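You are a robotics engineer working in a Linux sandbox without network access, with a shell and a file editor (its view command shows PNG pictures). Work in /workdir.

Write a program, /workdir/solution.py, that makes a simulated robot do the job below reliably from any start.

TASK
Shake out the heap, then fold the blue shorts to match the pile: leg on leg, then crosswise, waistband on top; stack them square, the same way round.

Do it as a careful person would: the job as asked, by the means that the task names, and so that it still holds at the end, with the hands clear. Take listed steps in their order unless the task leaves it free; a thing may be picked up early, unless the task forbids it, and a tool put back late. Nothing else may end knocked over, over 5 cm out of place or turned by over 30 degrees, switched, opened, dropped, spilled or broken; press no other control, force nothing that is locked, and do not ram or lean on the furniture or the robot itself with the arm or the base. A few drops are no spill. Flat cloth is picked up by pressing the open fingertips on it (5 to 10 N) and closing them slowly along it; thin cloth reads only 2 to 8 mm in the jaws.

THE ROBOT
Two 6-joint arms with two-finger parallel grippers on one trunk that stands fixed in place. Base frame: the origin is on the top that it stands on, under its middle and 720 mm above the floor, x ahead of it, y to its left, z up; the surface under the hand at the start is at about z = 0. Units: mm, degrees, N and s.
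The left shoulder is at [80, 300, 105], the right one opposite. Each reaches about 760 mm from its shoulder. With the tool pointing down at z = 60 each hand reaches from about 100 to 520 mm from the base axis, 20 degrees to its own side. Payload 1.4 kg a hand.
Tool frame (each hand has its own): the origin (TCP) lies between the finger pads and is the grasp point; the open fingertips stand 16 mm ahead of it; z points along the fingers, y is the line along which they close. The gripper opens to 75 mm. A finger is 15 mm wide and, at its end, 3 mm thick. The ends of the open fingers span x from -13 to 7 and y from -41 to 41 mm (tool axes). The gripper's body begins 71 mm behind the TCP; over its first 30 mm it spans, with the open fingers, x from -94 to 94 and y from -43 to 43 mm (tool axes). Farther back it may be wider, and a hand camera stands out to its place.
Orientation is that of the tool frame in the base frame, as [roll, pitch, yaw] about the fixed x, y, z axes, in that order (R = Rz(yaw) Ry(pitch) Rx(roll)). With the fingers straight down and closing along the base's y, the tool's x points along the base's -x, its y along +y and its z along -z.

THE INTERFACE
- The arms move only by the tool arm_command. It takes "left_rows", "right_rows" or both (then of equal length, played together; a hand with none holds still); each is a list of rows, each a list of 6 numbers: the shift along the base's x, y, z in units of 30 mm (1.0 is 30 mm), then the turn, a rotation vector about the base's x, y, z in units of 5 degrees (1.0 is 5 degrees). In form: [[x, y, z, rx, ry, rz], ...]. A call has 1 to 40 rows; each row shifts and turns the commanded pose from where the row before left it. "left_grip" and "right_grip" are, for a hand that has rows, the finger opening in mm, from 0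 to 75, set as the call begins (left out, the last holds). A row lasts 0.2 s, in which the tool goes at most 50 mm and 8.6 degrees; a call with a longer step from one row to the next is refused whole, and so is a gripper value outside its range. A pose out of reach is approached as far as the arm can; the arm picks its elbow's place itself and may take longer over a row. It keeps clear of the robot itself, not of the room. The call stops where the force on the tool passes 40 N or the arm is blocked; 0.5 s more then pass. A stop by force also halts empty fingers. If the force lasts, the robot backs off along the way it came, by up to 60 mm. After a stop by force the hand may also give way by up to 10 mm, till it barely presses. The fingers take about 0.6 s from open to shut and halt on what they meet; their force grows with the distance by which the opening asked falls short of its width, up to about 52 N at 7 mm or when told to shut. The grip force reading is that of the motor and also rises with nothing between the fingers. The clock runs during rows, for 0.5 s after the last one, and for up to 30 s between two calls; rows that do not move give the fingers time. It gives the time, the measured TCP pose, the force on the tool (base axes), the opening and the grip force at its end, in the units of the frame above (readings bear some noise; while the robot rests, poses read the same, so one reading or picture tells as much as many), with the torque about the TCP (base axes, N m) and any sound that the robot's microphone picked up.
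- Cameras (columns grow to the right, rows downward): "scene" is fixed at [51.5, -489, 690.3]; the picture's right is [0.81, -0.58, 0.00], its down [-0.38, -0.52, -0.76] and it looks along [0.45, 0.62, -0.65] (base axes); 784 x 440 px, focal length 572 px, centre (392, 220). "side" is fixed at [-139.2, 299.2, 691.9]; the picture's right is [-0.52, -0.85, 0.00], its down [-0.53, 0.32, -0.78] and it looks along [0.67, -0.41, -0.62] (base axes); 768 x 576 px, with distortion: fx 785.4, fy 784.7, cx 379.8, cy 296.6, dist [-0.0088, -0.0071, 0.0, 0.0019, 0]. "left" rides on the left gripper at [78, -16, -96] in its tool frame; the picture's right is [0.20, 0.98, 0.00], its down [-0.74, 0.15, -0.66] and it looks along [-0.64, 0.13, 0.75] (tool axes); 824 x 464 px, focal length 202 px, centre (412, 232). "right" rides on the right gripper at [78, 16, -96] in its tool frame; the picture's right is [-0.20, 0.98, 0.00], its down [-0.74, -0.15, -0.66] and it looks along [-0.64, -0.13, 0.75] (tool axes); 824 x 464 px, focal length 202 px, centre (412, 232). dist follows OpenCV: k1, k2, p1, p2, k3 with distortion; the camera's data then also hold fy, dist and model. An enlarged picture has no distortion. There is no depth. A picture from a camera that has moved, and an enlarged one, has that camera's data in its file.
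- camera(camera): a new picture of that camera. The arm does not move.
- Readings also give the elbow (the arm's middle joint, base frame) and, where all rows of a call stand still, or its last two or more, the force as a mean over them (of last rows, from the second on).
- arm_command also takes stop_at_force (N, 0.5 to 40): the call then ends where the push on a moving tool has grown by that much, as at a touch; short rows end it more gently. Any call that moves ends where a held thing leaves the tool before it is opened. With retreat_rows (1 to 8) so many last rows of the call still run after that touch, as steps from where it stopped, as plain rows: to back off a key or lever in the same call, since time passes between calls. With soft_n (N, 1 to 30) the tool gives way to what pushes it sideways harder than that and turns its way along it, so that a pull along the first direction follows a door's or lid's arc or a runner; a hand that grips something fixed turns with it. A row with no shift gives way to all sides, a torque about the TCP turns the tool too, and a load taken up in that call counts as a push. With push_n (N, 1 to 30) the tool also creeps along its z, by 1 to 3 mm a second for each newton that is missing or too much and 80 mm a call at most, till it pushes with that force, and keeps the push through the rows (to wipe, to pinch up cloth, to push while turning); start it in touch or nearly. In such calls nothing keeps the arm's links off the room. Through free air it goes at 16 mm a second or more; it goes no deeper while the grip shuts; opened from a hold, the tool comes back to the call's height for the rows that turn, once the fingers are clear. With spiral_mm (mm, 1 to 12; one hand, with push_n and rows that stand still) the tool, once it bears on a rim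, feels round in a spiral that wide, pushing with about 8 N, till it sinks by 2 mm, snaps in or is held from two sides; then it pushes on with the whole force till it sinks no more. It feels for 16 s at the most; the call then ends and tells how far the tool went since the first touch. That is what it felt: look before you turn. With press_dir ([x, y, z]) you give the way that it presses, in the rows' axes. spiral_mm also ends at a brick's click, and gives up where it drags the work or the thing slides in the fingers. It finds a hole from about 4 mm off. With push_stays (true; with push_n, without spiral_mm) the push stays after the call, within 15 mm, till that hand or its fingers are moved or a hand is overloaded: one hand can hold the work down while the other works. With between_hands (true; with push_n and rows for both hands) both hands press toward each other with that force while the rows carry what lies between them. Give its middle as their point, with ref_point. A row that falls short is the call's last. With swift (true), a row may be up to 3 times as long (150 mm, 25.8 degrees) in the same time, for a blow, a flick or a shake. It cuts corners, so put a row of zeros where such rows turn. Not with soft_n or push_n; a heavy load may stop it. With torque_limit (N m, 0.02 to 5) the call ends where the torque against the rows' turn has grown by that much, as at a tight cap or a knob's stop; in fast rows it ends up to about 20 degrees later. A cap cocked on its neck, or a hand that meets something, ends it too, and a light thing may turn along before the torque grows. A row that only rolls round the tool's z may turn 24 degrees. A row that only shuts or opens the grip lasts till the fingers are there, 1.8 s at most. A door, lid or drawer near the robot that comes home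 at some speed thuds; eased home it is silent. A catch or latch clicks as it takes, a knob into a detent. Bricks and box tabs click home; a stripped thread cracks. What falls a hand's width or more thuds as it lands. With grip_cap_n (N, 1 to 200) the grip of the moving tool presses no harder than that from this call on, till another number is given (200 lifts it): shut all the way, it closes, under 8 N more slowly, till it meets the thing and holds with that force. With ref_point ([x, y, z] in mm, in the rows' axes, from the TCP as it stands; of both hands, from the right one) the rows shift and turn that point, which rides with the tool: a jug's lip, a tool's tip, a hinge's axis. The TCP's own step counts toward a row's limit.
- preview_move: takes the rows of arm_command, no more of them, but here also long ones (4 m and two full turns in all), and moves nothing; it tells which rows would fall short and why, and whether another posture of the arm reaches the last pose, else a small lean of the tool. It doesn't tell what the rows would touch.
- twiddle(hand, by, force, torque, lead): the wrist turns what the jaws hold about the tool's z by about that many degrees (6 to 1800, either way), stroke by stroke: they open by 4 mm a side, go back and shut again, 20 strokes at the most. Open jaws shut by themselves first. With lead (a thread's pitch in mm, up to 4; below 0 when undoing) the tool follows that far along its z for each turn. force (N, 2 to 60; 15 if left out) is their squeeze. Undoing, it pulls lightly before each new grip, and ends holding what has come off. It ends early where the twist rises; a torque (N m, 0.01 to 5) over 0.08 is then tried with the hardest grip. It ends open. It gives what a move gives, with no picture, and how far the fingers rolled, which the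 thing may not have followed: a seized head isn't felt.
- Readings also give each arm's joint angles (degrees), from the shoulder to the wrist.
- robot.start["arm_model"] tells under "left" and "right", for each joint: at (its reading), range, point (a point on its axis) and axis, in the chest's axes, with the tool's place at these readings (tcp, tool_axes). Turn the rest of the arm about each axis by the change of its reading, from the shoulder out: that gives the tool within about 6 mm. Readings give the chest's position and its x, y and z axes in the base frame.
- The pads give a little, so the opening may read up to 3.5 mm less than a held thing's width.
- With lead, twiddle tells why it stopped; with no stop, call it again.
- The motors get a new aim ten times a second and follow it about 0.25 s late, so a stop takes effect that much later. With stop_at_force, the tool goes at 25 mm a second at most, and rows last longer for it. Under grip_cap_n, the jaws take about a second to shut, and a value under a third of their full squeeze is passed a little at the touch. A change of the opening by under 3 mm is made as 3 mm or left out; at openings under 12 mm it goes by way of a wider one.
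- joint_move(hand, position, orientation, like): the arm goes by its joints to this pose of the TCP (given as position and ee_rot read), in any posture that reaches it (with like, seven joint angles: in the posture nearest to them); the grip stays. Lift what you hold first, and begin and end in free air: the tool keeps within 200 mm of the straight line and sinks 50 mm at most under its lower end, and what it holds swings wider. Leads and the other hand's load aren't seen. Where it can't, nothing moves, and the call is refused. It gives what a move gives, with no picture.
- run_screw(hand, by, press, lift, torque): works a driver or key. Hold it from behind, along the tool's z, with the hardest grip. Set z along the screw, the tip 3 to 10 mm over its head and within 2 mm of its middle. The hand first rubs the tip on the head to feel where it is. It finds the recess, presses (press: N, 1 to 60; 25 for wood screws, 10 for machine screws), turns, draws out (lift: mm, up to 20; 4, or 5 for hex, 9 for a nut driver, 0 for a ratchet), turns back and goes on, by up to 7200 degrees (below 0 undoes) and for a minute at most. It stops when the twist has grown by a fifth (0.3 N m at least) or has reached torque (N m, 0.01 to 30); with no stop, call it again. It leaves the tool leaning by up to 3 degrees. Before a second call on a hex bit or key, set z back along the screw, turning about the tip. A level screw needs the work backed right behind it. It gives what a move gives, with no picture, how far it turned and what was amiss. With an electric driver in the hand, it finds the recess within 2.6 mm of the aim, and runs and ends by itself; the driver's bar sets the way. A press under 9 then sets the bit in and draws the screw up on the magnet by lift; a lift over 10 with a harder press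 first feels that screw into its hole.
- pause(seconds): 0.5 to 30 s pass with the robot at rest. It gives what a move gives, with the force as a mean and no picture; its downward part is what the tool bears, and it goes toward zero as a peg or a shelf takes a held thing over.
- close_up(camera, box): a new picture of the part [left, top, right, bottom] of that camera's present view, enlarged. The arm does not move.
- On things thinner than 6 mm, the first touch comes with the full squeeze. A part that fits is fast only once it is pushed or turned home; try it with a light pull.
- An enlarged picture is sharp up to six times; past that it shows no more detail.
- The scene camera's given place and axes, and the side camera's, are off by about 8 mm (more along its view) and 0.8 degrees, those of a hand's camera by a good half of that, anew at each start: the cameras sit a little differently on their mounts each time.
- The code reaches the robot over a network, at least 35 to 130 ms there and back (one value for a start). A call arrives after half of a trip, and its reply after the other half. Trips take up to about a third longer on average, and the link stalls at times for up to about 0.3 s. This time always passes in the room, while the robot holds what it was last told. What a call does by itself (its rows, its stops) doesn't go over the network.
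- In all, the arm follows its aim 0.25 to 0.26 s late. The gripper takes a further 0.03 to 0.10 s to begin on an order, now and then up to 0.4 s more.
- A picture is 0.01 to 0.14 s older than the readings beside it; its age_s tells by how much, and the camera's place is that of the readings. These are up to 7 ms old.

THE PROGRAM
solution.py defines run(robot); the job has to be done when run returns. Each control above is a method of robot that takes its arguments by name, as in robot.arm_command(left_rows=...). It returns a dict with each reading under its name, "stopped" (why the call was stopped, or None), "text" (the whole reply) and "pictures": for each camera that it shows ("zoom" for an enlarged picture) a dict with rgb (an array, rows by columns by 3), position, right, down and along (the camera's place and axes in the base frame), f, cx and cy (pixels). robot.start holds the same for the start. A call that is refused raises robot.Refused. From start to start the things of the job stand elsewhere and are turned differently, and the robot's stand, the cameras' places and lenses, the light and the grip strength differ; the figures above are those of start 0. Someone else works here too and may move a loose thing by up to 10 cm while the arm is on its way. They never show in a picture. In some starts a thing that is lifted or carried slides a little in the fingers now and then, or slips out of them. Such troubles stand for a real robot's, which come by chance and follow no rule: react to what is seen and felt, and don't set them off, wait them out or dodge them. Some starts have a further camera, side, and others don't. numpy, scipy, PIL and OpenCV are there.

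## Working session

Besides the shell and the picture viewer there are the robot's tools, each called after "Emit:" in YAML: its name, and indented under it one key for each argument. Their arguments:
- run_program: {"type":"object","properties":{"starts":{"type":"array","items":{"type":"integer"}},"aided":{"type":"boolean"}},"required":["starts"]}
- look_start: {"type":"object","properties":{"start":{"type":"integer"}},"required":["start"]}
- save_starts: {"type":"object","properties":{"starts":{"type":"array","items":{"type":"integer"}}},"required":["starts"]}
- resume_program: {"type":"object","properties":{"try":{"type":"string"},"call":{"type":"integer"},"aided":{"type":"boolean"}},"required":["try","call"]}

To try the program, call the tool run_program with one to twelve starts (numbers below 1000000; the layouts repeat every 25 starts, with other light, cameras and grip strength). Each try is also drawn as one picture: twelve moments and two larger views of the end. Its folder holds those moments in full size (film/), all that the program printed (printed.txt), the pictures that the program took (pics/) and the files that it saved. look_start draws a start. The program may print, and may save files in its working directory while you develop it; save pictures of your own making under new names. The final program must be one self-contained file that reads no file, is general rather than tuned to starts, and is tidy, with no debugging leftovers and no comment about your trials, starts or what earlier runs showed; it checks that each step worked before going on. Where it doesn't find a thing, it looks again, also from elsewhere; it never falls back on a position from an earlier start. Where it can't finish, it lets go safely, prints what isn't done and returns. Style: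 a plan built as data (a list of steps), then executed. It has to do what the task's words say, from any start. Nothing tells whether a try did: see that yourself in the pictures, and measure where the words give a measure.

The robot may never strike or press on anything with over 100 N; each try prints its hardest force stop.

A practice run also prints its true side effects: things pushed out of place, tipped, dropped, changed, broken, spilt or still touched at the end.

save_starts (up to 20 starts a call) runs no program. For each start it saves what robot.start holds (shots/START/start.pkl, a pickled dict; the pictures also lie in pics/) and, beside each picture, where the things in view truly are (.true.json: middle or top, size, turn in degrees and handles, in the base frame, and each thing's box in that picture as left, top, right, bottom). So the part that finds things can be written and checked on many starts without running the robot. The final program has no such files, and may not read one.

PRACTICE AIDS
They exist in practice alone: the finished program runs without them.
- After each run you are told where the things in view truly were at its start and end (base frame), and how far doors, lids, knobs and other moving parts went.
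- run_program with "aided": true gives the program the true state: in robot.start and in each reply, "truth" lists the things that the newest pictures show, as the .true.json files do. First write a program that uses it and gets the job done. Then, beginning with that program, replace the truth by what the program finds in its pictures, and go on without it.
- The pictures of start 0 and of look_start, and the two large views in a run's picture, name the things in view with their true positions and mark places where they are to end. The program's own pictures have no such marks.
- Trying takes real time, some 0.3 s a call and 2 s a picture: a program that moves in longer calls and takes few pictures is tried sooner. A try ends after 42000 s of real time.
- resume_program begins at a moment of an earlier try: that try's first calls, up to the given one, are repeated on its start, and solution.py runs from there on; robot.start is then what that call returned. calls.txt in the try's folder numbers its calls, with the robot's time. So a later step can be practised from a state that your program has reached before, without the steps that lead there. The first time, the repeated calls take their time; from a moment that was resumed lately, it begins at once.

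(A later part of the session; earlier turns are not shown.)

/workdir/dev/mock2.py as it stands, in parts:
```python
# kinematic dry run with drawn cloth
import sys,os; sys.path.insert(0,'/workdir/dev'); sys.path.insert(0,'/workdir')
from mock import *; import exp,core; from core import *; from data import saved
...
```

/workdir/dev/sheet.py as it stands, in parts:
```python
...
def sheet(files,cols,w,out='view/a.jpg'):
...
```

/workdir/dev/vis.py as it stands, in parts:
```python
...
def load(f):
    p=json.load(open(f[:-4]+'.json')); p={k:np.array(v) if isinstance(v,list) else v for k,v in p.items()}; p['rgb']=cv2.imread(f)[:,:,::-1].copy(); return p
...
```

Emit:
run_program:
  starts: [400,401,402,403,404,405,406,407,408,409,410,411]

```text
start 400: the program ran to its end; ended at 289 s after 175 calls; force stops 0; side effects: none; picture: runs/039_start400/film.png
truly, at the start (base frame, mm): blue shorts middle [412.0, 127.0, 34.0], its own corners (two of the hem, then the upper outer ends) [[454.0, 108.0, 1.0], [472.0, 237.0, 1.0], [370.0, 257.0, 5.0], [314.0, 117.0, 2.0]], the middle of its top edge [407.0, 205.0, 1.0], 18% lying open; folded shorts middle [438.0, -299.0, 34.0], turned 93.0 degrees; folded shorts middle [457.0, -297.0, 18.0], turned 91.0 degrees; clothes board middle [443.0, -302.0, 5.0], turned 92.0 degrees
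truly, at the end (base frame, mm): blue shorts middle [452.0, -302.0, 52.0], its own corners (two of the hem, then the upper outer ends) [[371.0, -150.0, 55.0], [413.0, -185.0, 44.0], [313.0, -260.0, 79.0], [305.0, -240.0, 43.0]], the middle of its top edge [304.0, -419.0, 54.0], 30% lying open; folded shorts middle [439.0, -299.0, 34.0], turned 93.0 degrees; table gas stove middle [80.0, -720.0, 50.0], turned -90.0 degrees; folded shorts middle [458.0, -297.0, 18.0], turned 91.0 degrees; clothes board middle [443.0, -302.0, 5.0], turned 92.0 degrees; clay pot middle [450.0, -780.0, 43.0], turned 90.0 degrees
The shorts lie folded on the pile.

start 401: the program ran to its end; ended at 269 s after 153 calls; force stops 0; side effects: none; picture: runs/039_start401/film.png
truly, at the start (base frame, mm): blue shorts middle [326.0, 227.0, 34.0], its own corners (two of the hem, then the upper outer ends) [[363.0, 198.0, 1.0], [409.0, 320.0, 1.0], [314.0, 362.0, 5.0], [229.0, 239.0, 2.0]], the middle of its top edge [339.0, 304.0, 1.0], 18% lying open; folded shorts middle [329.0, -240.0, 34.0], turned 92.0 degrees; folded shorts middle [348.0, -238.0, 18.0], turned 90.0 degrees; clothes board middle [333.0, -244.0, 5.0], turned 91.0 degrees; clay pot middle [350.0, -680.0, 43.0], turned 90.0 degrees
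truly, at the end (base frame, mm): blue shorts middle [339.0, -242.0, 54.0], its own corners (two of the hem, then the upper outer ends) [[263.0, -159.0, 47.0], [312.0, -118.0, 44.0], [191.0, -193.0, 50.0], [229.0, -190.0, 43.0]], the middle of its top edge [196.0, -348.0, 46.0], 28% lying open; clay pot middle [350.0, -680.0, 43.0], turned 90.0 degrees; folded shorts middle [329.0, -240.0, 34.0], turned 92.0 degrees; folded shorts middle [348.0, -238.0, 18.0], turned 90.0 degrees; table gas stove middle [-20.0, -620.0, 50.0], turned -90.0 degrees; clothes board middle [333.0, -244.0, 5.0], turned 91.0 degrees
The shorts lie folded on the pile.

start 402: the program ran to its end; ended at 350 s after 212 calls; force stops 0; side effects: none; picture: runs/039_start402/film.png
truly, at the start (base frame, mm): blue shorts middle [334.0, 230.0, 34.0], its own corners (two of the hem, then the upper outer ends) [[379.0, 217.0, 1.0], [376.0, 347.0, 1.0], [272.0, 351.0, 5.0], [239.0, 205.0, 2.0]], the middle of its top edge [317.0, 306.0, 1.0], 18% lying open; folded shorts middle [357.0, -284.0, 34.0], turned 90.0 degrees; folded shorts middle [376.0, -281.0, 18.0], turned 88.0 degrees; clothes board middle [361.0, -287.0, 5.0], turned 89.0 degrees; clay pot middle [350.0, -680.0, 43.0], turned 90.0 degrees
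truly, at the end (base frame, mm): blue shorts middle [362.0, -300.0, 53.0], its own corners (two of the hem, then the upper outer ends) [[273.0, -152.0, 48.0], [342.0, -201.0, 43.0], [218.0, -263.0, 69.0], [225.0, -242.0, 64.0]], the middle of its top edge [221.0, -421.0, 55.0], 30% lying open; clay pot middle [350.0, -680.0, 43.0], turned 90.0 degrees; folded shorts middle [357.0, -284.0, 34.0], turned 90.0 degrees; folded shorts middle [376.0, -281.0, 18.0], turned 88.0 degrees; clothes board middle [361.0, -287.0, 5.0], turned 89.0 degrees; table gas stove middle [-20.0, -620.0, 50.0], turned -90.0 degrees
Could not spread the shorts by their waistband: a leg lies doubled over.
The shorts lie folded on the pile.

start 403: the program ran to its end; ended at 222 s after 132 calls; force stops 0; side effects: none; picture: runs/039_start403/film.png
truly, at the start (base frame, mm): blue shorts middle [431.0, 189.0, 34.0], its own corners (two of the hem, then the upper outer ends) [[478.0, 188.0, 1.0], [443.0, 313.0, 1.0], [342.0, 291.0, 5.0], [345.0, 141.0, 2.0]], the middle of its top edge [396.0, 259.0, 1.0], 18% lying open; folded shorts middle [391.0, -302.0, 34.0], turned 87.0 degrees; folded shorts middle [411.0, -306.0, 18.0], turned 84.0 degrees; clothes board middle [395.0, -306.0, 5.0], turned 85.0 degrees; clay pot middle [400.0, -730.0, 43.0], turned 90.0 degrees
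truly, at the end (base frame, mm): blue shorts middle [401.0, -322.0, 53.0], its own corners (two of the hem, then the upper outer ends) [[347.0, -158.0, 50.0], [401.0, -163.0, 44.0], [253.0, -275.0, 49.0], [319.0, -315.0, 43.0]], the middle of its top edge [245.0, -436.0, 47.0], 30% lying open; clay pot middle [400.0, -730.0, 43.0], turned 90.0 degrees; folded shorts middle [391.0, -302.0, 34.0], turned 87.0 degrees; table gas stove middle [30.0, -670.0, 50.0], turned -90.0 degrees; folded shorts middle [411.0, -306.0, 18.0], turned 84.0 degrees; clothes board middle [395.0, -306.0, 5.0], turned 85.0 degrees
truly, parts that move: table gas stove cartridge cover turns from 0 (shut) to 110 (open) degrees: -0 at the start, -0 to -0 on the way, -0 at the end
The shorts lie folded on the pile.

start 404: the program ran to its end; ended at 374 s after 231 calls; force stops 0; side effects: none; picture: runs/039_start404/film.png
truly, at the start (base frame, mm): blue shorts middle [409.0, 94.0, 34.0], its own corners (two of the hem, then the upper outer ends) [[453.0, 77.0, 1.0], [462.0, 207.0, 1.0], [358.0, 220.0, 5.0], [313.0, 77.0, 2.0]], the middle of its top edge [399.0, 171.0, 1.0], 18% lying open; folded shorts middle [433.0, -359.0, 34.0], turned 89.0 degrees; folded shorts middle [453.0, -360.0, 18.0], turned 86.0 degrees; clothes board middle [437.0, -363.0, 5.0], turned 88.0 degrees
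truly, at the end (base frame, mm): blue shorts middle [444.0, -410.0, 55.0], its own corners (two of the hem, then the upper outer ends) [[411.0, -228.0, 49.0], [419.0, -288.0, 44.0], [311.0, -428.0, 64.0], [295.0, -357.0, 52.0]], the middle of its top edge [317.0, -485.0, 47.0], 29% lying open; folded shorts middle [434.0, -359.0, 34.0], turned 89.0 degrees; folded shorts middle [454.0, -360.0, 18.0], turned 86.0 degrees; table gas stove middle [80.0, -720.0, 50.0], turned -90.0 degrees; clothes board middle [437.0, -363.0, 5.0], turned 88.0 degrees; clay pot middle [450.0, -780.0, 43.0], turned 90.0 degrees
Could not spread the shorts by their waistband: the hands held only a part of the waistband.
Could not spread the shorts by their waistband: the hands held only a part of the waistband.
Could not have the stack square: an edge of the shorts lies 29 mm from the pile's.
Not done: have the stack square.

start 405: the program ran to its end; ended at 258 s after 153 calls; force stops 0; side effects: none; picture: runs/039_start405/film.png
truly, at the start (base frame, mm): blue shorts middle [441.0, 187.0, 34.0], its own corners (two of the hem, then the upper outer ends) [[485.0, 170.0, 1.0], [494.0, 299.0, 1.0], [391.0, 313.0, 5.0], [344.0, 171.0, 2.0]], the middle of its top edge [432.0, 264.0, 1.0], 18% lying open; folded shorts middle [404.0, -276.0, 34.0], turned 93.0 degrees; folded shorts middle [423.0, -274.0, 18.0], turned 90.0 degrees; clothes board middle [408.0, -280.0, 5.0], turned 92.0 degrees; clay pot middle [400.0, -730.0, 43.0], turned 90.0 degrees
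truly, at the end (base frame, mm): blue shorts middle [415.0, -289.0, 53.0], its own corners (two of the hem, then the upper outer ends) [[327.0, -144.0, 50.0], [378.0, -174.0, 48.0], [270.0, -228.0, 54.0], [276.0, -253.0, 46.0]], the middle of its top edge [271.0, -404.0, 66.0], 29% lying open; clay pot middle [400.0, -730.0, 43.0], turned 90.0 degrees; table gas stove middle [30.0, -670.0, 50.0], turned -90.0 degrees; folded shorts middle [404.0, -276.0, 34.0], turned 93.0 degrees; folded shorts middle [423.0, -274.0, 18.0], turned 90.0 degrees; clothes board middle [408.0, -280.0, 5.0], turned 92.0 degrees; table gas stove cartridge cover middle [22.0, -790.0, 92.0], turned to -0.0 degrees (shut 0.0, open 110.0)
truly, parts that move: table gas stove cartridge cover turns from 0 (shut) to 110 (open) degrees: -0 at the start, -0 to -0 on the way, -0 at the end
The shorts lie folded on the pile.

start 406: the program ran to its end; ended at 255 s after 158 calls; force stops 0; side effects: none; picture: runs/039_start406/film.png
truly, at the start (base frame, mm): blue shorts middle [399.0, 113.0, 34.0], its own corners (two of the hem, then the upper outer ends) [[440.0, 91.0, 1.0], [467.0, 218.0, 1.0], [367.0, 246.0, 5.0], [301.0, 111.0, 2.0]], the middle of its top edge [401.0, 191.0, 1.0], 18% lying open; folded shorts middle [441.0, -354.0, 34.0], turned 97.0 degrees; folded shorts middle [459.0, -355.0, 18.0], turned 94.0 degrees; clothes board middle [446.0, -358.0, 5.0], turned 96.0 degrees
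truly, at the end (base frame, mm): blue shorts middle [455.0, -369.0, 53.0], its own corners (two of the hem, then the upper outer ends) [[394.0, -219.0, 46.0], [425.0, -249.0, 43.0], [313.0, -333.0, 68.0], [299.0, -322.0, 56.0]], the middle of its top edge [314.0, -503.0, 52.0], 29% lying open; table gas stove middle [80.0, -720.0, 50.0], turned -90.0 degrees; folded shorts middle [441.0, -354.0, 34.0], turned 97.0 degrees; folded shorts middle [459.0, -355.0, 18.0], turned 94.0 degrees; clothes board middle [446.0, -358.0, 5.0], turned 96.0 degrees; clay pot middle [450.0, -780.0, 43.0], turned 90.0 degrees
truly, parts that move: table gas stove cartridge cover turns from 0 (shut) to 110 (open) degrees: -0 at the start, -0 to -0 on the way, -0 at the end
The shorts lie folded on the pile.

start 407: the program ran to its end; ended at 231 s after 133 calls; force stops 0; side effects: none; picture: runs/039_start407/film.png
truly, at the start (base frame, mm): blue shorts middle [342.0, 94.0, 34.0], its own corners (two of the hem, then the upper outer ends) [[389.0, 92.0, 1.0], [355.0, 218.0, 1.0], [253.0, 197.0, 5.0], [256.0, 47.0, 2.0]], the middle of its top edge [308.0, 164.0, 1.0], 18% lying open; folded shorts middle [338.0, -361.0, 34.0], turned 94.0 degrees; folded shorts middle [357.0, -360.0, 18.0], turned 91.0 degrees; clothes board middle [342.0, -365.0, 5.0], turned 92.0 degrees
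truly, at the end (base frame, mm): blue shorts middle [349.0, -382.0, 53.0], its own corners (two of the hem, then the upper outer ends) [[252.0, -229.0, 43.0], [306.0, -262.0, 47.0], [221.0, -351.0, 67.0], [214.0, -322.0, 59.0]], the middle of its top edge [215.0, -504.0, 46.0], 30% lying open; folded shorts middle [338.0, -361.0, 34.0], turned 94.0 degrees; folded shorts middle [357.0, -360.0, 18.0], turned 91.0 degrees; clothes board middle [342.0, -365.0, 5.0], turned 92.0 degrees; clay pot middle [350.0, -780.0, 43.0], turned 90.0 degrees
The shorts lie folded on the pile.

start 408: the program ran to its end; ended at 224 s after 132 calls; force stops 0; side effects: none; picture: runs/039_start408/film.png
truly, at the start (base frame, mm): blue shorts middle [417.0, 89.0, 34.0], its own corners (two of the hem, then the upper outer ends) [[463.0, 81.0, 1.0], [446.0, 210.0, 1.0], [342.0, 202.0, 5.0], [325.0, 53.0, 2.0]], the middle of its top edge [391.0, 163.0, 1.0], 18% lying open; folded shorts middle [443.0, -360.0, 34.0], turned 95.0 degrees; folded shorts middle [462.0, -360.0, 18.0], turned 93.0 degrees; clothes board middle [448.0, -363.0, 5.0], turned 94.0 degrees
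truly, at the end (base frame, mm): blue shorts middle [460.0, -374.0, 53.0], its own corners (two of the hem, then the upper outer ends) [[360.0, -229.0, 46.0], [425.0, -228.0, 44.0], [302.0, -352.0, 56.0], [325.0, -311.0, 60.0]], the middle of its top edge [323.0, -492.0, 45.0], 30% lying open; folded shorts middle [443.0, -360.0, 34.0], turned 95.0 degrees; folded shorts middle [462.0, -360.0, 18.0], turned 93.0 degrees; table gas stove middle [80.0, -720.0, 50.0], turned -90.0 degrees; clothes board middle [448.0, -363.0, 5.0], turned 94.0 degrees; clay pot middle [450.0, -780.0, 43.0], turned 90.0 degrees
The shorts lie folded on the pile.

start 409: the program ran to its end; ended at 206 s after 125 calls; force stops 0; side effects: guest short pants is still touched; picture: runs/039_start409/film.png
truly, at the start (base frame, mm): blue shorts middle [402.0, 141.0, 34.0], its own corners (two of the hem, then the upper outer ends) [[440.0, 114.0, 1.0], [484.0, 236.0, 1.0], [388.0, 277.0, 5.0], [305.0, 152.0, 2.0]], the middle of its top edge [414.0, 219.0, 1.0], 18% lying open; folded shorts middle [449.0, -299.0, 34.0], turned 91.0 degrees; folded shorts middle [469.0, -296.0, 18.0], turned 88.0 degrees; clothes board middle [453.0, -303.0, 5.0], turned 90.0 degrees
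truly, at the end (base frame, mm): blue shorts middle [306.0, 133.0, 10.0], its own corners (two of the hem, then the upper outer ends) [[515.0, -125.0, 14.0], [464.0, 398.0, 3.0], [148.0, 284.0, 2.0], [157.0, -38.0, 11.0]], the middle of its top edge [151.0, 133.0, 2.0], 67% lying open; folded shorts middle [449.0, -299.0, 34.0], turned 91.0 degrees; folded shorts middle [469.0, -296.0, 18.0], turned 88.0 degrees; clothes board middle [453.0, -303.0, 5.0], turned 90.0 degrees; table gas stove middle [80.0, -720.0, 50.0], turned -90.0 degrees
Could not lay the legs side by side: a hand did not get to the cloth.
Could not lay the legs side by side: a hand did not get to the cloth.
Could not lay the legs side by side: a hand did not get to the cloth.
Not done: lay the legs side by side; fold leg on leg; see where the pile is; fold crosswise onto the pile; lay the legs' side on the pile's; smooth the shorts; have the stack square.

start 410: the program ran to its end; ended at 304 s after 181 calls; force stops 0; side effects: none; picture: runs/039_start410/film.png
truly, at the start (base frame, mm): blue shorts middle [437.0, 148.0, 34.0], its own corners (two of the hem, then the upper outer ends) [[476.0, 123.0, 1.0], [512.0, 248.0, 1.0], [414.0, 283.0, 5.0], [339.0, 153.0, 2.0]], the middle of its top edge [443.0, 226.0, 1.0], 18% lying open; folded shorts middle [450.0, -295.0, 34.0], turned 93.0 degrees; folded shorts middle [469.0, -293.0, 18.0], turned 90.0 degrees; clothes board middle [454.0, -298.0, 5.0], turned 92.0 degrees
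truly, at the end (base frame, mm): blue shorts middle [309.0, 115.0, 10.0], its own corners (two of the hem, then the upper outer ends) [[517.0, -111.0, 15.0], [486.0, 231.0, 7.0], [160.0, 295.0, 6.0], [177.0, -55.0, 2.0]], the middle of its top edge [165.0, 123.0, 2.0], 56% lying open; clothes board middle [454.0, -298.0, 5.0], turned 92.0 degrees; folded shorts middle [450.0, -295.0, 34.0], turned 93.0 degrees; folded shorts middle [469.0, -293.0, 18.0], turned 90.0 degrees; dining chair middle [-59.0, 0.0, -320.0], turned 92.0 degrees
Could not spread the shorts by their waistband: a leg lies doubled over.
Could not spread the shorts by their waistband: a leg lies doubled over.
Could not spread the shorts by their waistband: the arms were stopped (stopped in row 1 (left hand): the held thing left the tool; the commanded pose is now the measured one).
Could not spread the shorts by their waistband: a leg lies doubled over.
Could not spread the shorts by their waistband: the jaws did not catch all of the cloth.
Could not spread the shorts by their waistband: the jaws did not catch all of the cloth.
Not done: spread the shorts by their waistband; lay the legs side by side; fold leg on leg; see where the pile is; fold crosswise onto the pile; lay the legs' side on the pile's; smooth the shorts; have the stack square.

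start 411: the program ran to its end; ended at 228 s after 134 calls; force stops 0; side effects: none; picture: runs/039_start411/film.png
truly, at the start (base frame, mm): blue shorts middle [462.0, 167.0, 34.0], its own corners (two of the hem, then the upper outer ends) [[508.0, 167.0, 1.0], [471.0, 292.0, 1.0], [369.0, 267.0, 5.0], [377.0, 117.0, 2.0]], the middle of its top edge [425.0, 236.0, 1.0], 18% lying open; folded shorts middle [388.0, -271.0, 34.0], turned 94.0 degrees; folded shorts middle [407.0, -270.0, 18.0], turned 91.0 degrees; clothes board middle [393.0, -274.0, 5.0], turned 93.0 degrees; clay pot middle [400.0, -730.0, 43.0], turned 90.0 degrees
truly, at the end (base frame, mm): blue shorts middle [397.0, -287.0, 54.0], its own corners (two of the hem, then the upper outer ends) [[325.0, -117.0, 56.0], [331.0, -167.0, 44.0], [262.0, -261.0, 69.0], [276.0, -246.0, 46.0]], the middle of its top edge [269.0, -410.0, 55.0], 29% lying open; clay pot middle [400.0, -730.0, 43.0], turned 90.0 degrees; folded shorts middle [388.0, -271.0, 34.0], turned 94.0 degrees; folded shorts middle [407.0, -270.0, 18.0], turned 91.0 degrees; table gas stove middle [30.0, -670.0, 50.0], turned -90.0 degrees; clothes board middle [393.0, -274.0, 5.0], turned 93.0 degrees
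The shorts lie folded on the pile.
```

```bash
cd /workdir; cp solution.py old/solution_039.py; cp -r src old/src_039; cat dev/sheet.py; ls runs/039_start409/pics | tr '\n' ' '; cat runs/039_start409/pics/$(ls runs/039_start409/pics | grep zoom.json | tail -1); tail -62 runs/039_start409/calls.txt | awk '{printf "%s:%s:%s ",$1,$2,substr($4,1,3)}'
```

```text
import sys,glob,cv2,numpy as np,os
def sheet(files,cols,w,out='view/a.jpg'):
    ims=[]
    for f in files:
        im=cv2.imread(f) if isinstance(f,str) else f
        h=int(w*.6) if len({(cv2.imread(g) if isinstance(g,str) else g).shape for g in files[:6]})>1 else int(w*im.shape[0]/im.shape[1]) if not ims else ims[0].shape[0]
        s=min(w/im.shape[1],h/im.shape[0]); r=cv2.resize(im,None,fx=s,fy=s,interpolation=cv2.INTER_AREA)[:h,:w]; c=np.zeros((h,w,3),np.uint8); c[:r.shape[0],:r.shape[1]]=r
        if isinstance(f,str): cv2.putText(c,(f.split('/')[1].split('_')[-1][5:]+' ' if f.startswith('runs') else '')+os.path.basename(f)[:-4],(3,15),0,.5,(0,0,255),2)
        ims.append(c)
    while len(ims)%cols: ims.append(ims[0]*0)
    cv2.imwrite(out,np.vstack([np.hstack(ims[i:i+cols]) for i in range(0,len(ims),cols)]))
if __name__=='__main__': sheet(sys.argv[3:],int(sys.argv[1]),int(sys.argv[2]))
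000_left.json 000_left.png 000_right.json 000_right.png 000_scene.json 000_scene.png 000_side.json 000_side.png 003_left.json 003_left.png 004_right.json 004_right.png 008_left.json 008_left.png 009_right.json 009_right.png 012_left.json 012_left.png 013_right.json 013_right.png 014_zoom.json 014_zoom.png 016_zoom.json 016_zoom.png 018_left.json 018_left.png 054_left.json 054_left.png 055_right.json 055_right.png 056_zoom.json 056_zoom.png 057_zoom.json 057_zoom.png 060_left.json 060_left.png 061_right.json 061_right.png 086_left.json 086_left.png 087_right.json 087_right.png 088_zoom.json 088_zoom.png 089_zoom.json 089_zoom.png 091_left.json 091_left.png 098_left.json 098_left.png 099_right.json 099_right.png 100_zoom.json 100_zoom.png 101_zoom.json 101_zoom.png 104_left.json 104_left.png 110_left.json 110_left.png 111_right.json 111_right.png 112_zoom.json 112_zoom.png 114_zoom.json 114_zoom.png 116_left.json 116_left.png 117_right.json 117_right.png 142_left.json 142_left.png 143_right.json 143_right.png 144_zoom.json 144_zoom.png 145_zoom.json 145_zoom.png 148_left.json 148_left.png {"position": [368.0, -303.1, 510.2], "right": [0.776, -0.5311, 0.3402], "down": [-0.4694, -0.8465, -0.2509], "along": [0.4212, 0.0348, -0.9063], "f": 363.3, "cx": 741.0, "cy": 417.2, "age_s": 0.111}64:112.2:arm 65:113.2:arm 66:115.7:arm 67:119.6:arm 68:120.3:arm 69:120.4:cam 70:120.5:cam 71:121.2:clo 72:121.2:clo 73:124.7:arm 74:124.7:cam 75:125.9:arm 76:126.7:arm 77:127.5:arm 78:130.7:arm 79:131.4:arm 80:131.5:cam 81:131.5:cam 82:132.3:clo 83:132.3:clo 84:135.8:arm 85:135.8:cam 86:137.1:arm 87:137.8:arm 88:138.7:arm 89:142.0:arm 90:142.8:arm 91:142.8:cam 92:142.9:cam 93:143.5:clo 94:143.6:clo 95:148.2:arm 96:148.3:cam 97:148.4:cam 98:150.6:arm 99:151.4:arm 100:152.2:arm 101:154.8:arm 102:158.1:arm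 103:159.4:arm 104:160.1:arm 105:162.3:arm 106:165.6:arm 107:167.2:arm 108:170.4:arm 109:176.9:arm 110:180.7:arm 111:183.0:arm 112:190.7:arm 113:191.7:arm 114:194.0:arm 115:198.1:arm 116:198.9:arm 117:198.9:cam 118:199.0:cam 119:199.7:clo 120:199.8:clo 121:203.3:arm 122:203.4:cam 123:204.6:arm 124:205.3:arm 125:206.1:arm 
```

View /workdir/runs/039_start409/film.png

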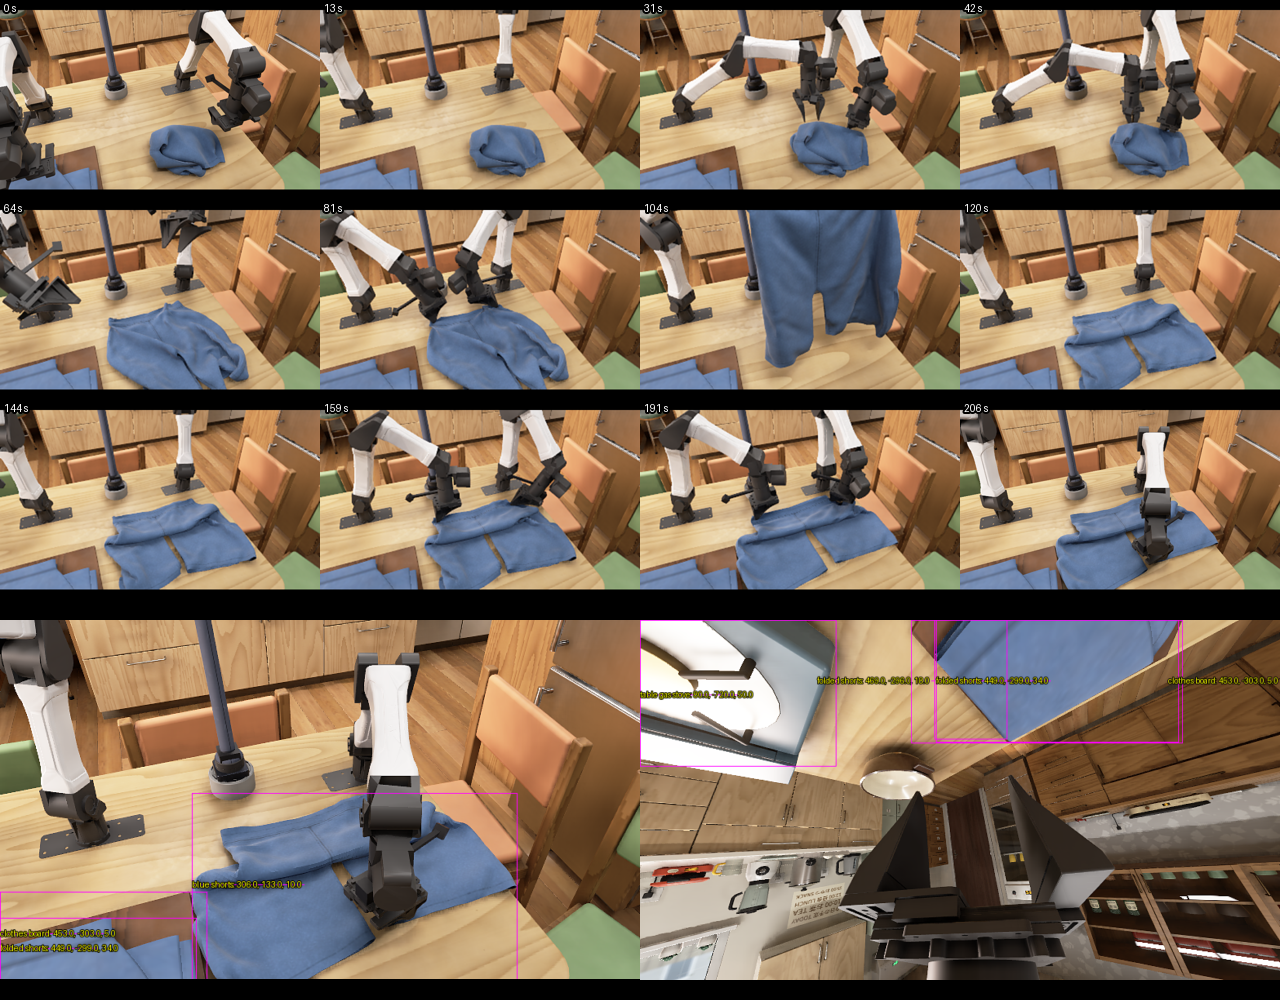

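```bash
cd /workdir; cat > dev/zs.py <<'EOF'
# zs.py RUN cols width starts... : top-down views from the zoom pictures of an unaided try (left camera first)
import sys,glob,json; sys.path.insert(0,'/workdir/dev')
from sheet import *
run,cols,w=sys.argv[1:4]; ims=[]
for s in sys.argv[4:]:
    Z=sorted(glob.glob(f'runs/{run}_start{s}/pics/*_zoom.png'))[::2]
    for f in Z:
        d=json.load(open(f[:-3]+'json')); im=cv2.imread(f)
        X,Y=np.meshgrid(np.arange(740,60,-2.),np.arange(480,-240,-2.),indexing='ij'); P=np.dstack([X,Y,0*X+3])-d['position']
        c=P@np.array([d['right'],d['down'],d['along']]).T; uv=(c[...,:2]/np.maximum(c[...,2:],1)*d['f']+[d['cx'],d['cy']]).astype('f4')
        o=cv2.remap(im,uv,None,cv2.INTER_LINEAR); cv2.putText(o,f"{s} {f.split('/')[-1][:3]}",(3,16),0,.55,(0,255,255),2); ims.append(o)
sheet(ims,int(cols),int(w))
EOF
python3 dev/zs.py 039 6 320 410 404 409 402
```

```text
(no output)
```

View /workdir/view/a.jpg

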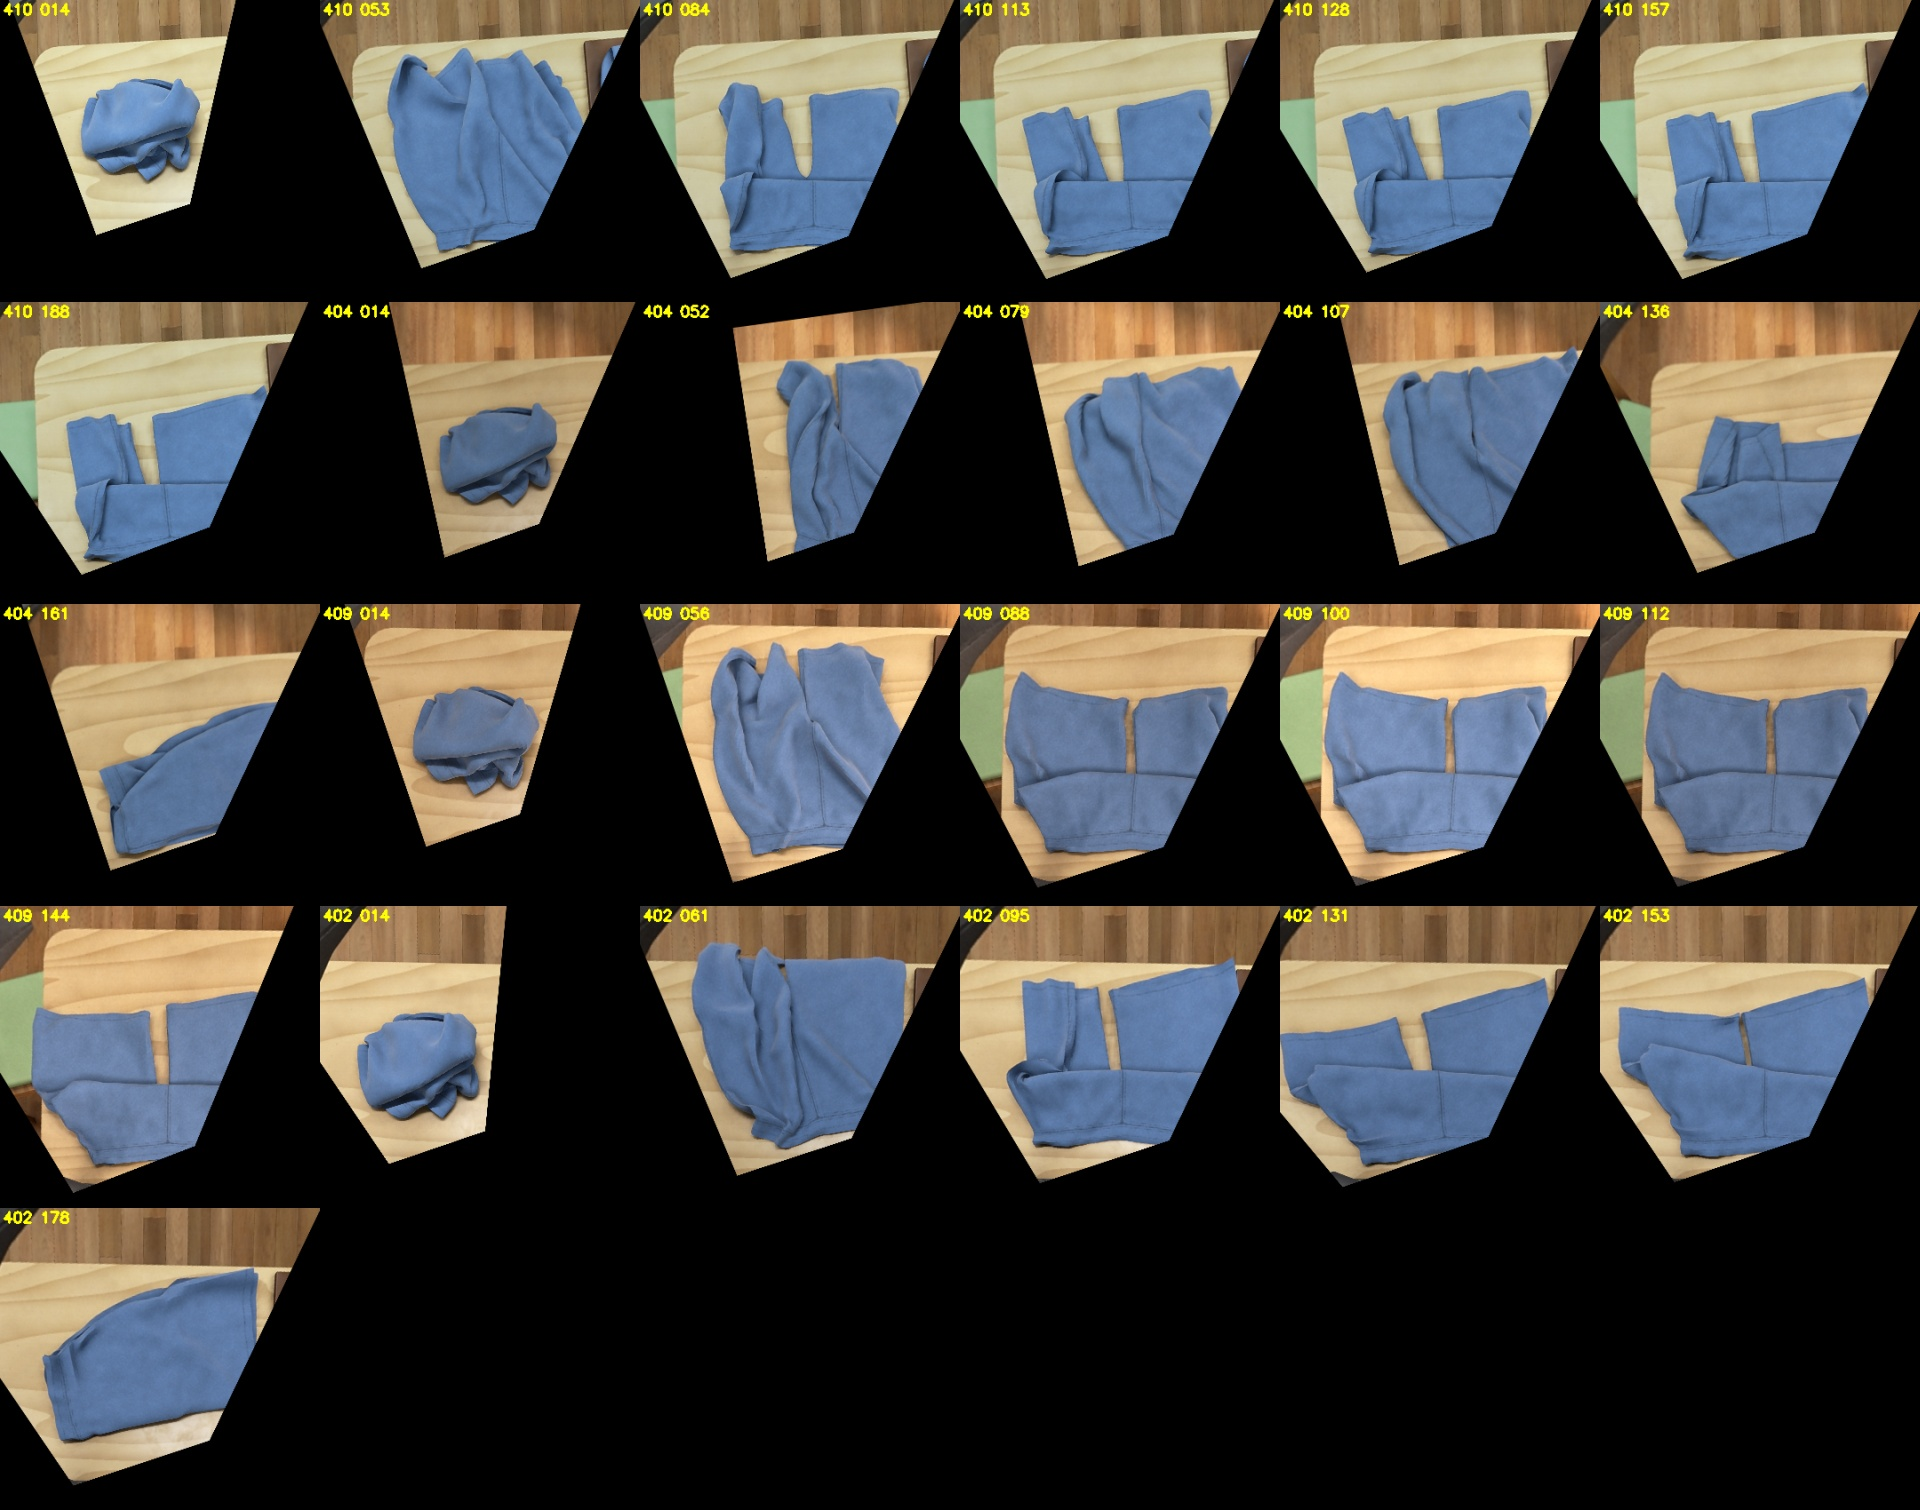

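```bash
cd /workdir; cat dev/jp.py; cat > /tmp/a.py <<'EOF'
import sys,glob; sys.path.insert(0,'/workdir/dev')
from sheet import *
ims=[]
for d in sorted(glob.glob('runs/03[456]_*')+glob.glob('runs/030_*')):
    a=sorted(glob.glob(d+'/v*_MI.jpg')); b=sorted(glob.glob(d+'/v*_half.jpg'))
    if a and b: ims+=[cv2.resize(cv2.imread(f),(361,341))[50:330] for f in (a[0],b[0])]
print(len(ims)); sheet(ims,10,200)
EOF
python3 /tmp/a.py
```

```text
# views rebuilt from the drawn jpgs
import sys; sys.path.insert(0,'/workdir/dev')
from data import *
import re
class JV:
    def __init__(s,f):
        s.f=f; s.d=os.path.dirname(f); s.n,mid,half,z=pickle.load(open(f[:-3]+'pkl','rb'))[:4]; s.grid=g=Grid(mid,half,2.); s.im=cv2.imread(f); rgb=np.ascontiguousarray(s.im[::-1,::-1,::-1]); s.rgb=rgb
        C=CALLS.setdefault(s.d,None) or calls(s.d); CALLS[s.d]=C; T={}
        for k in sorted(C):
            if k>s.n: break
            for t in C[k][3].get('truth') or []:
                if not(t['name']=='folded shorts' and t['centre'][2]<25): T[t['name']]=t
        t=T['folded shorts']; s.pile=Frame(Frame(np.array(t['centre'][:2]),t['yaw']-90).place([-136,-145]),t['yaw']-90); s.open=~grown(filled(g,s.pile.place(FOLDED)),14)
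        b=T['blue shorts']; s.oc=np.array(b['own_corners']+[b['neck']]); s.lo=b['lies_open']; s.top=b['top_z']
        m=(blueness(rgb)>0.13)&(rgb[...,2]>45); m=grown(grown(m,2),-2); m=grown(grown(m&s.open,-2),2); n,lab,st,_=cv2.connectedComponentsWithStats(m.astype(np.uint8)); s.cloth=lab==1+st[1:,4].argmax()
        s.points=g.points[s.cloth]; s.area=len(s.points)*4; s.outline=g.outline(s.cloth); s.desk=Frame(np.array([0,mid[1]]),0); s.name=s.d.split('/')[-1].replace('_start','/')
CALLS={}
def files(name,runs='0[23]*'): return sorted(glob.glob(f'/workdir/runs/{runs}/v*_{name}.jpg'))
84
```

View /workdir/view/a.jpg

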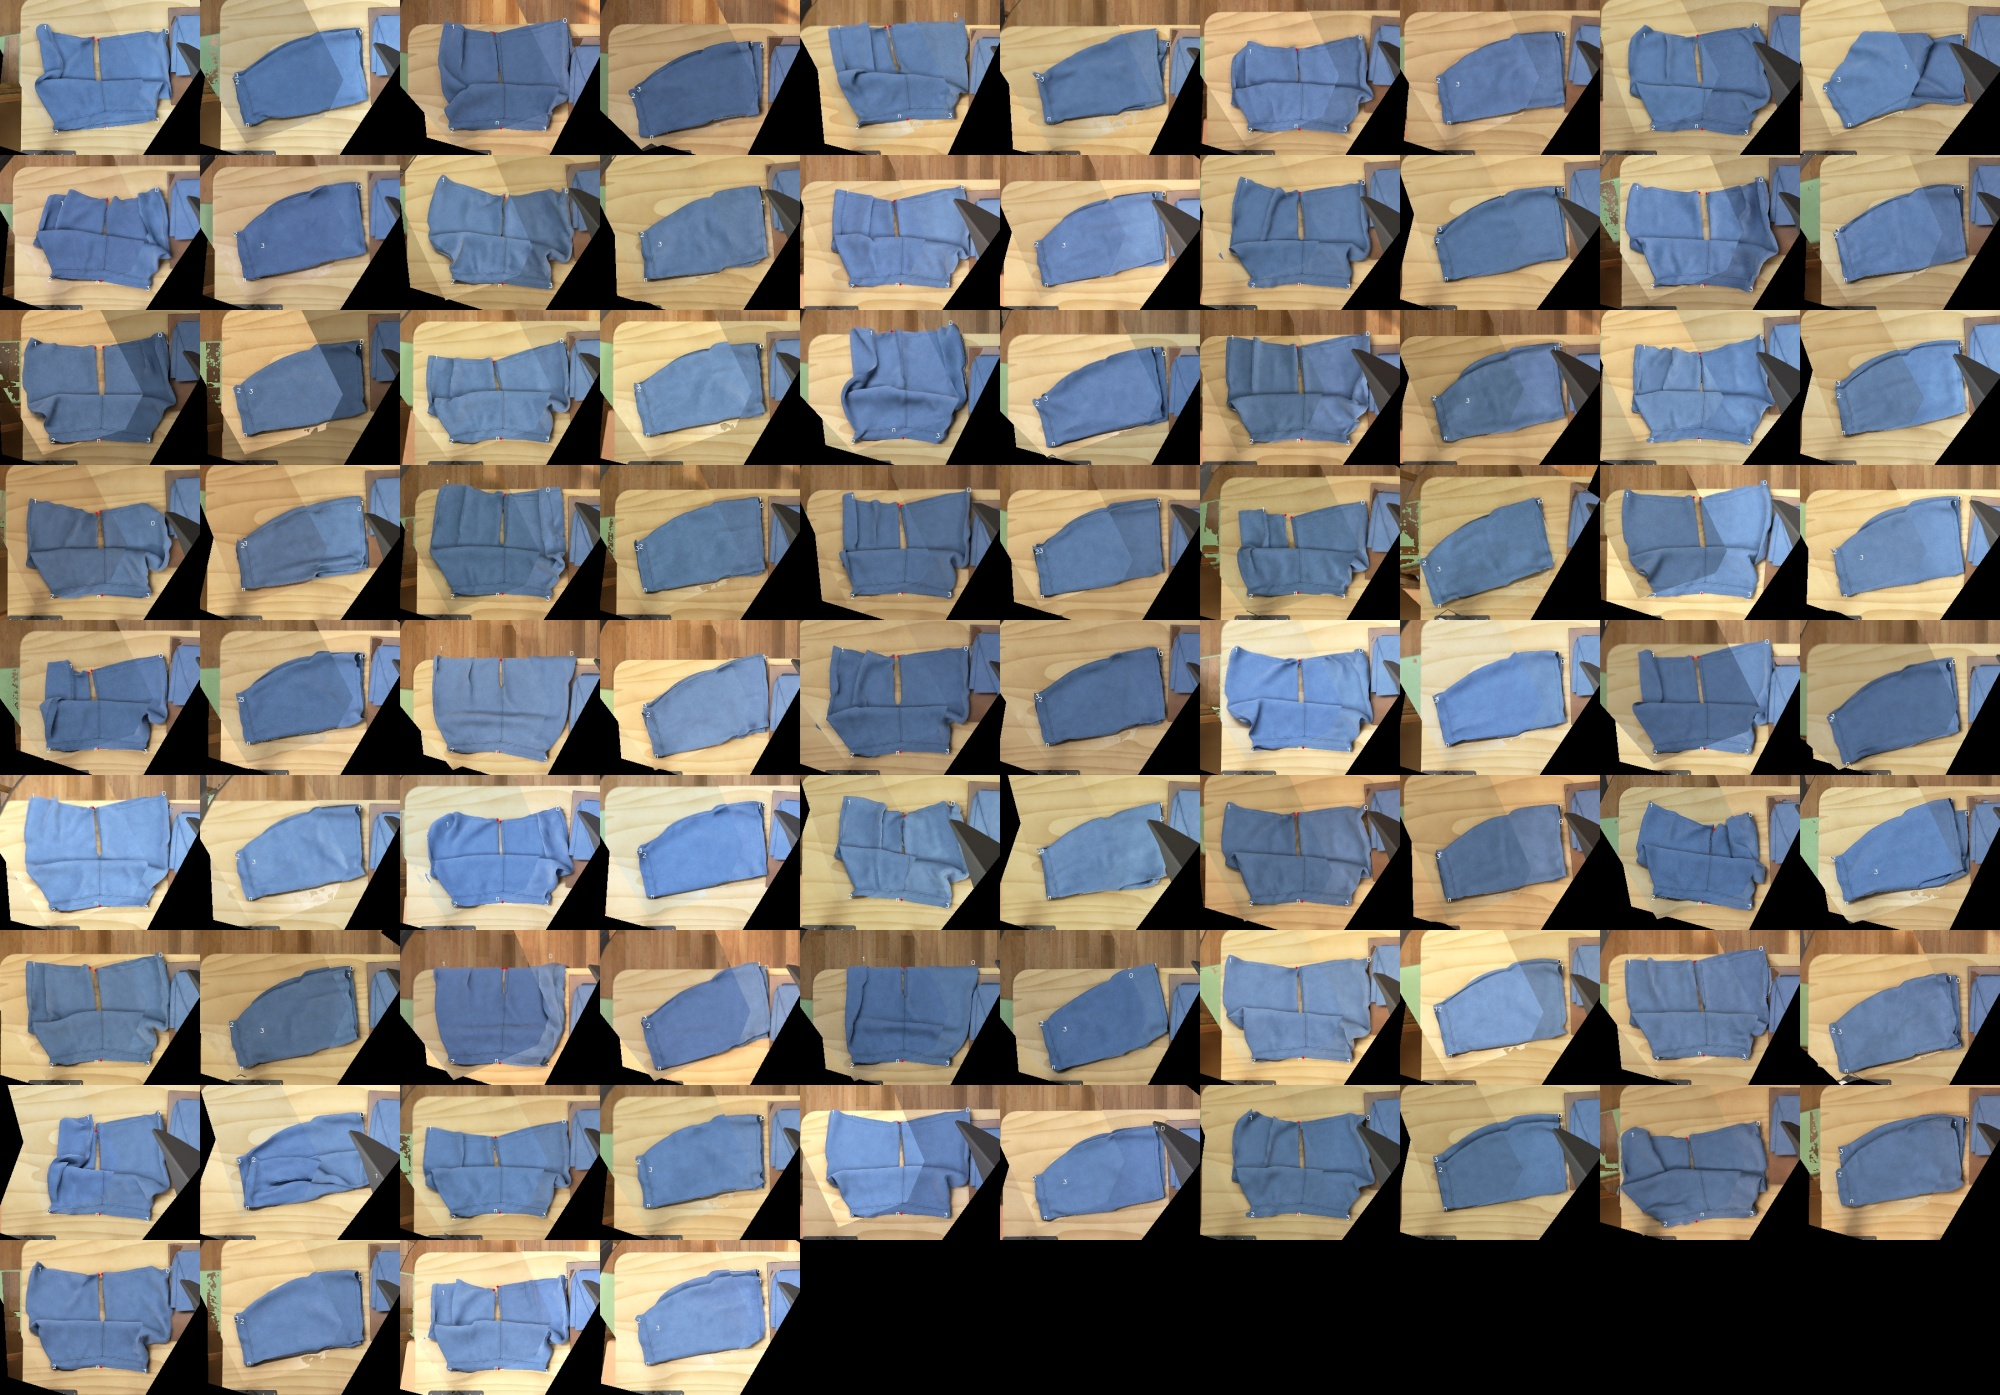

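```bash
cd /workdir; cat > /tmp/a.py <<'EOF'
import sys,glob,json; sys.path.insert(0,'/workdir/dev')
from sheet import *
ims=[]
Z=sorted(glob.glob('runs/039_start404/pics/*_zoom.png'))[2:]
for f in Z[0:8:2]+Z[1:8:2]:
    d=json.load(open(f[:-3]+'json')); im=cv2.imread(f)
    X,Y=np.meshgrid(np.arange(480,80,-1.),np.arange(300,-200,-1.),indexing='ij'); P=np.dstack([X,Y,0*X+3])-d['position']
    c=P@np.array([d['right'],d['down'],d['along']]).T; uv=(c[...,:2]/np.maximum(c[...,2:],1)*d['f']+[d['cx'],d['cy']]).astype('f4')
    o=cv2.remap(im,uv,None,cv2.INTER_LINEAR); o=cv2.convertScaleAbs(o,alpha=1.4); cv2.putText(o,f"{f.split('/')[-1][:3]}",(3,16),0,.55,(0,255,255),2); ims.append(o)
sheet(ims,4,480)
EOF
python3 /tmp/a.py
```

```text
(no output)
```

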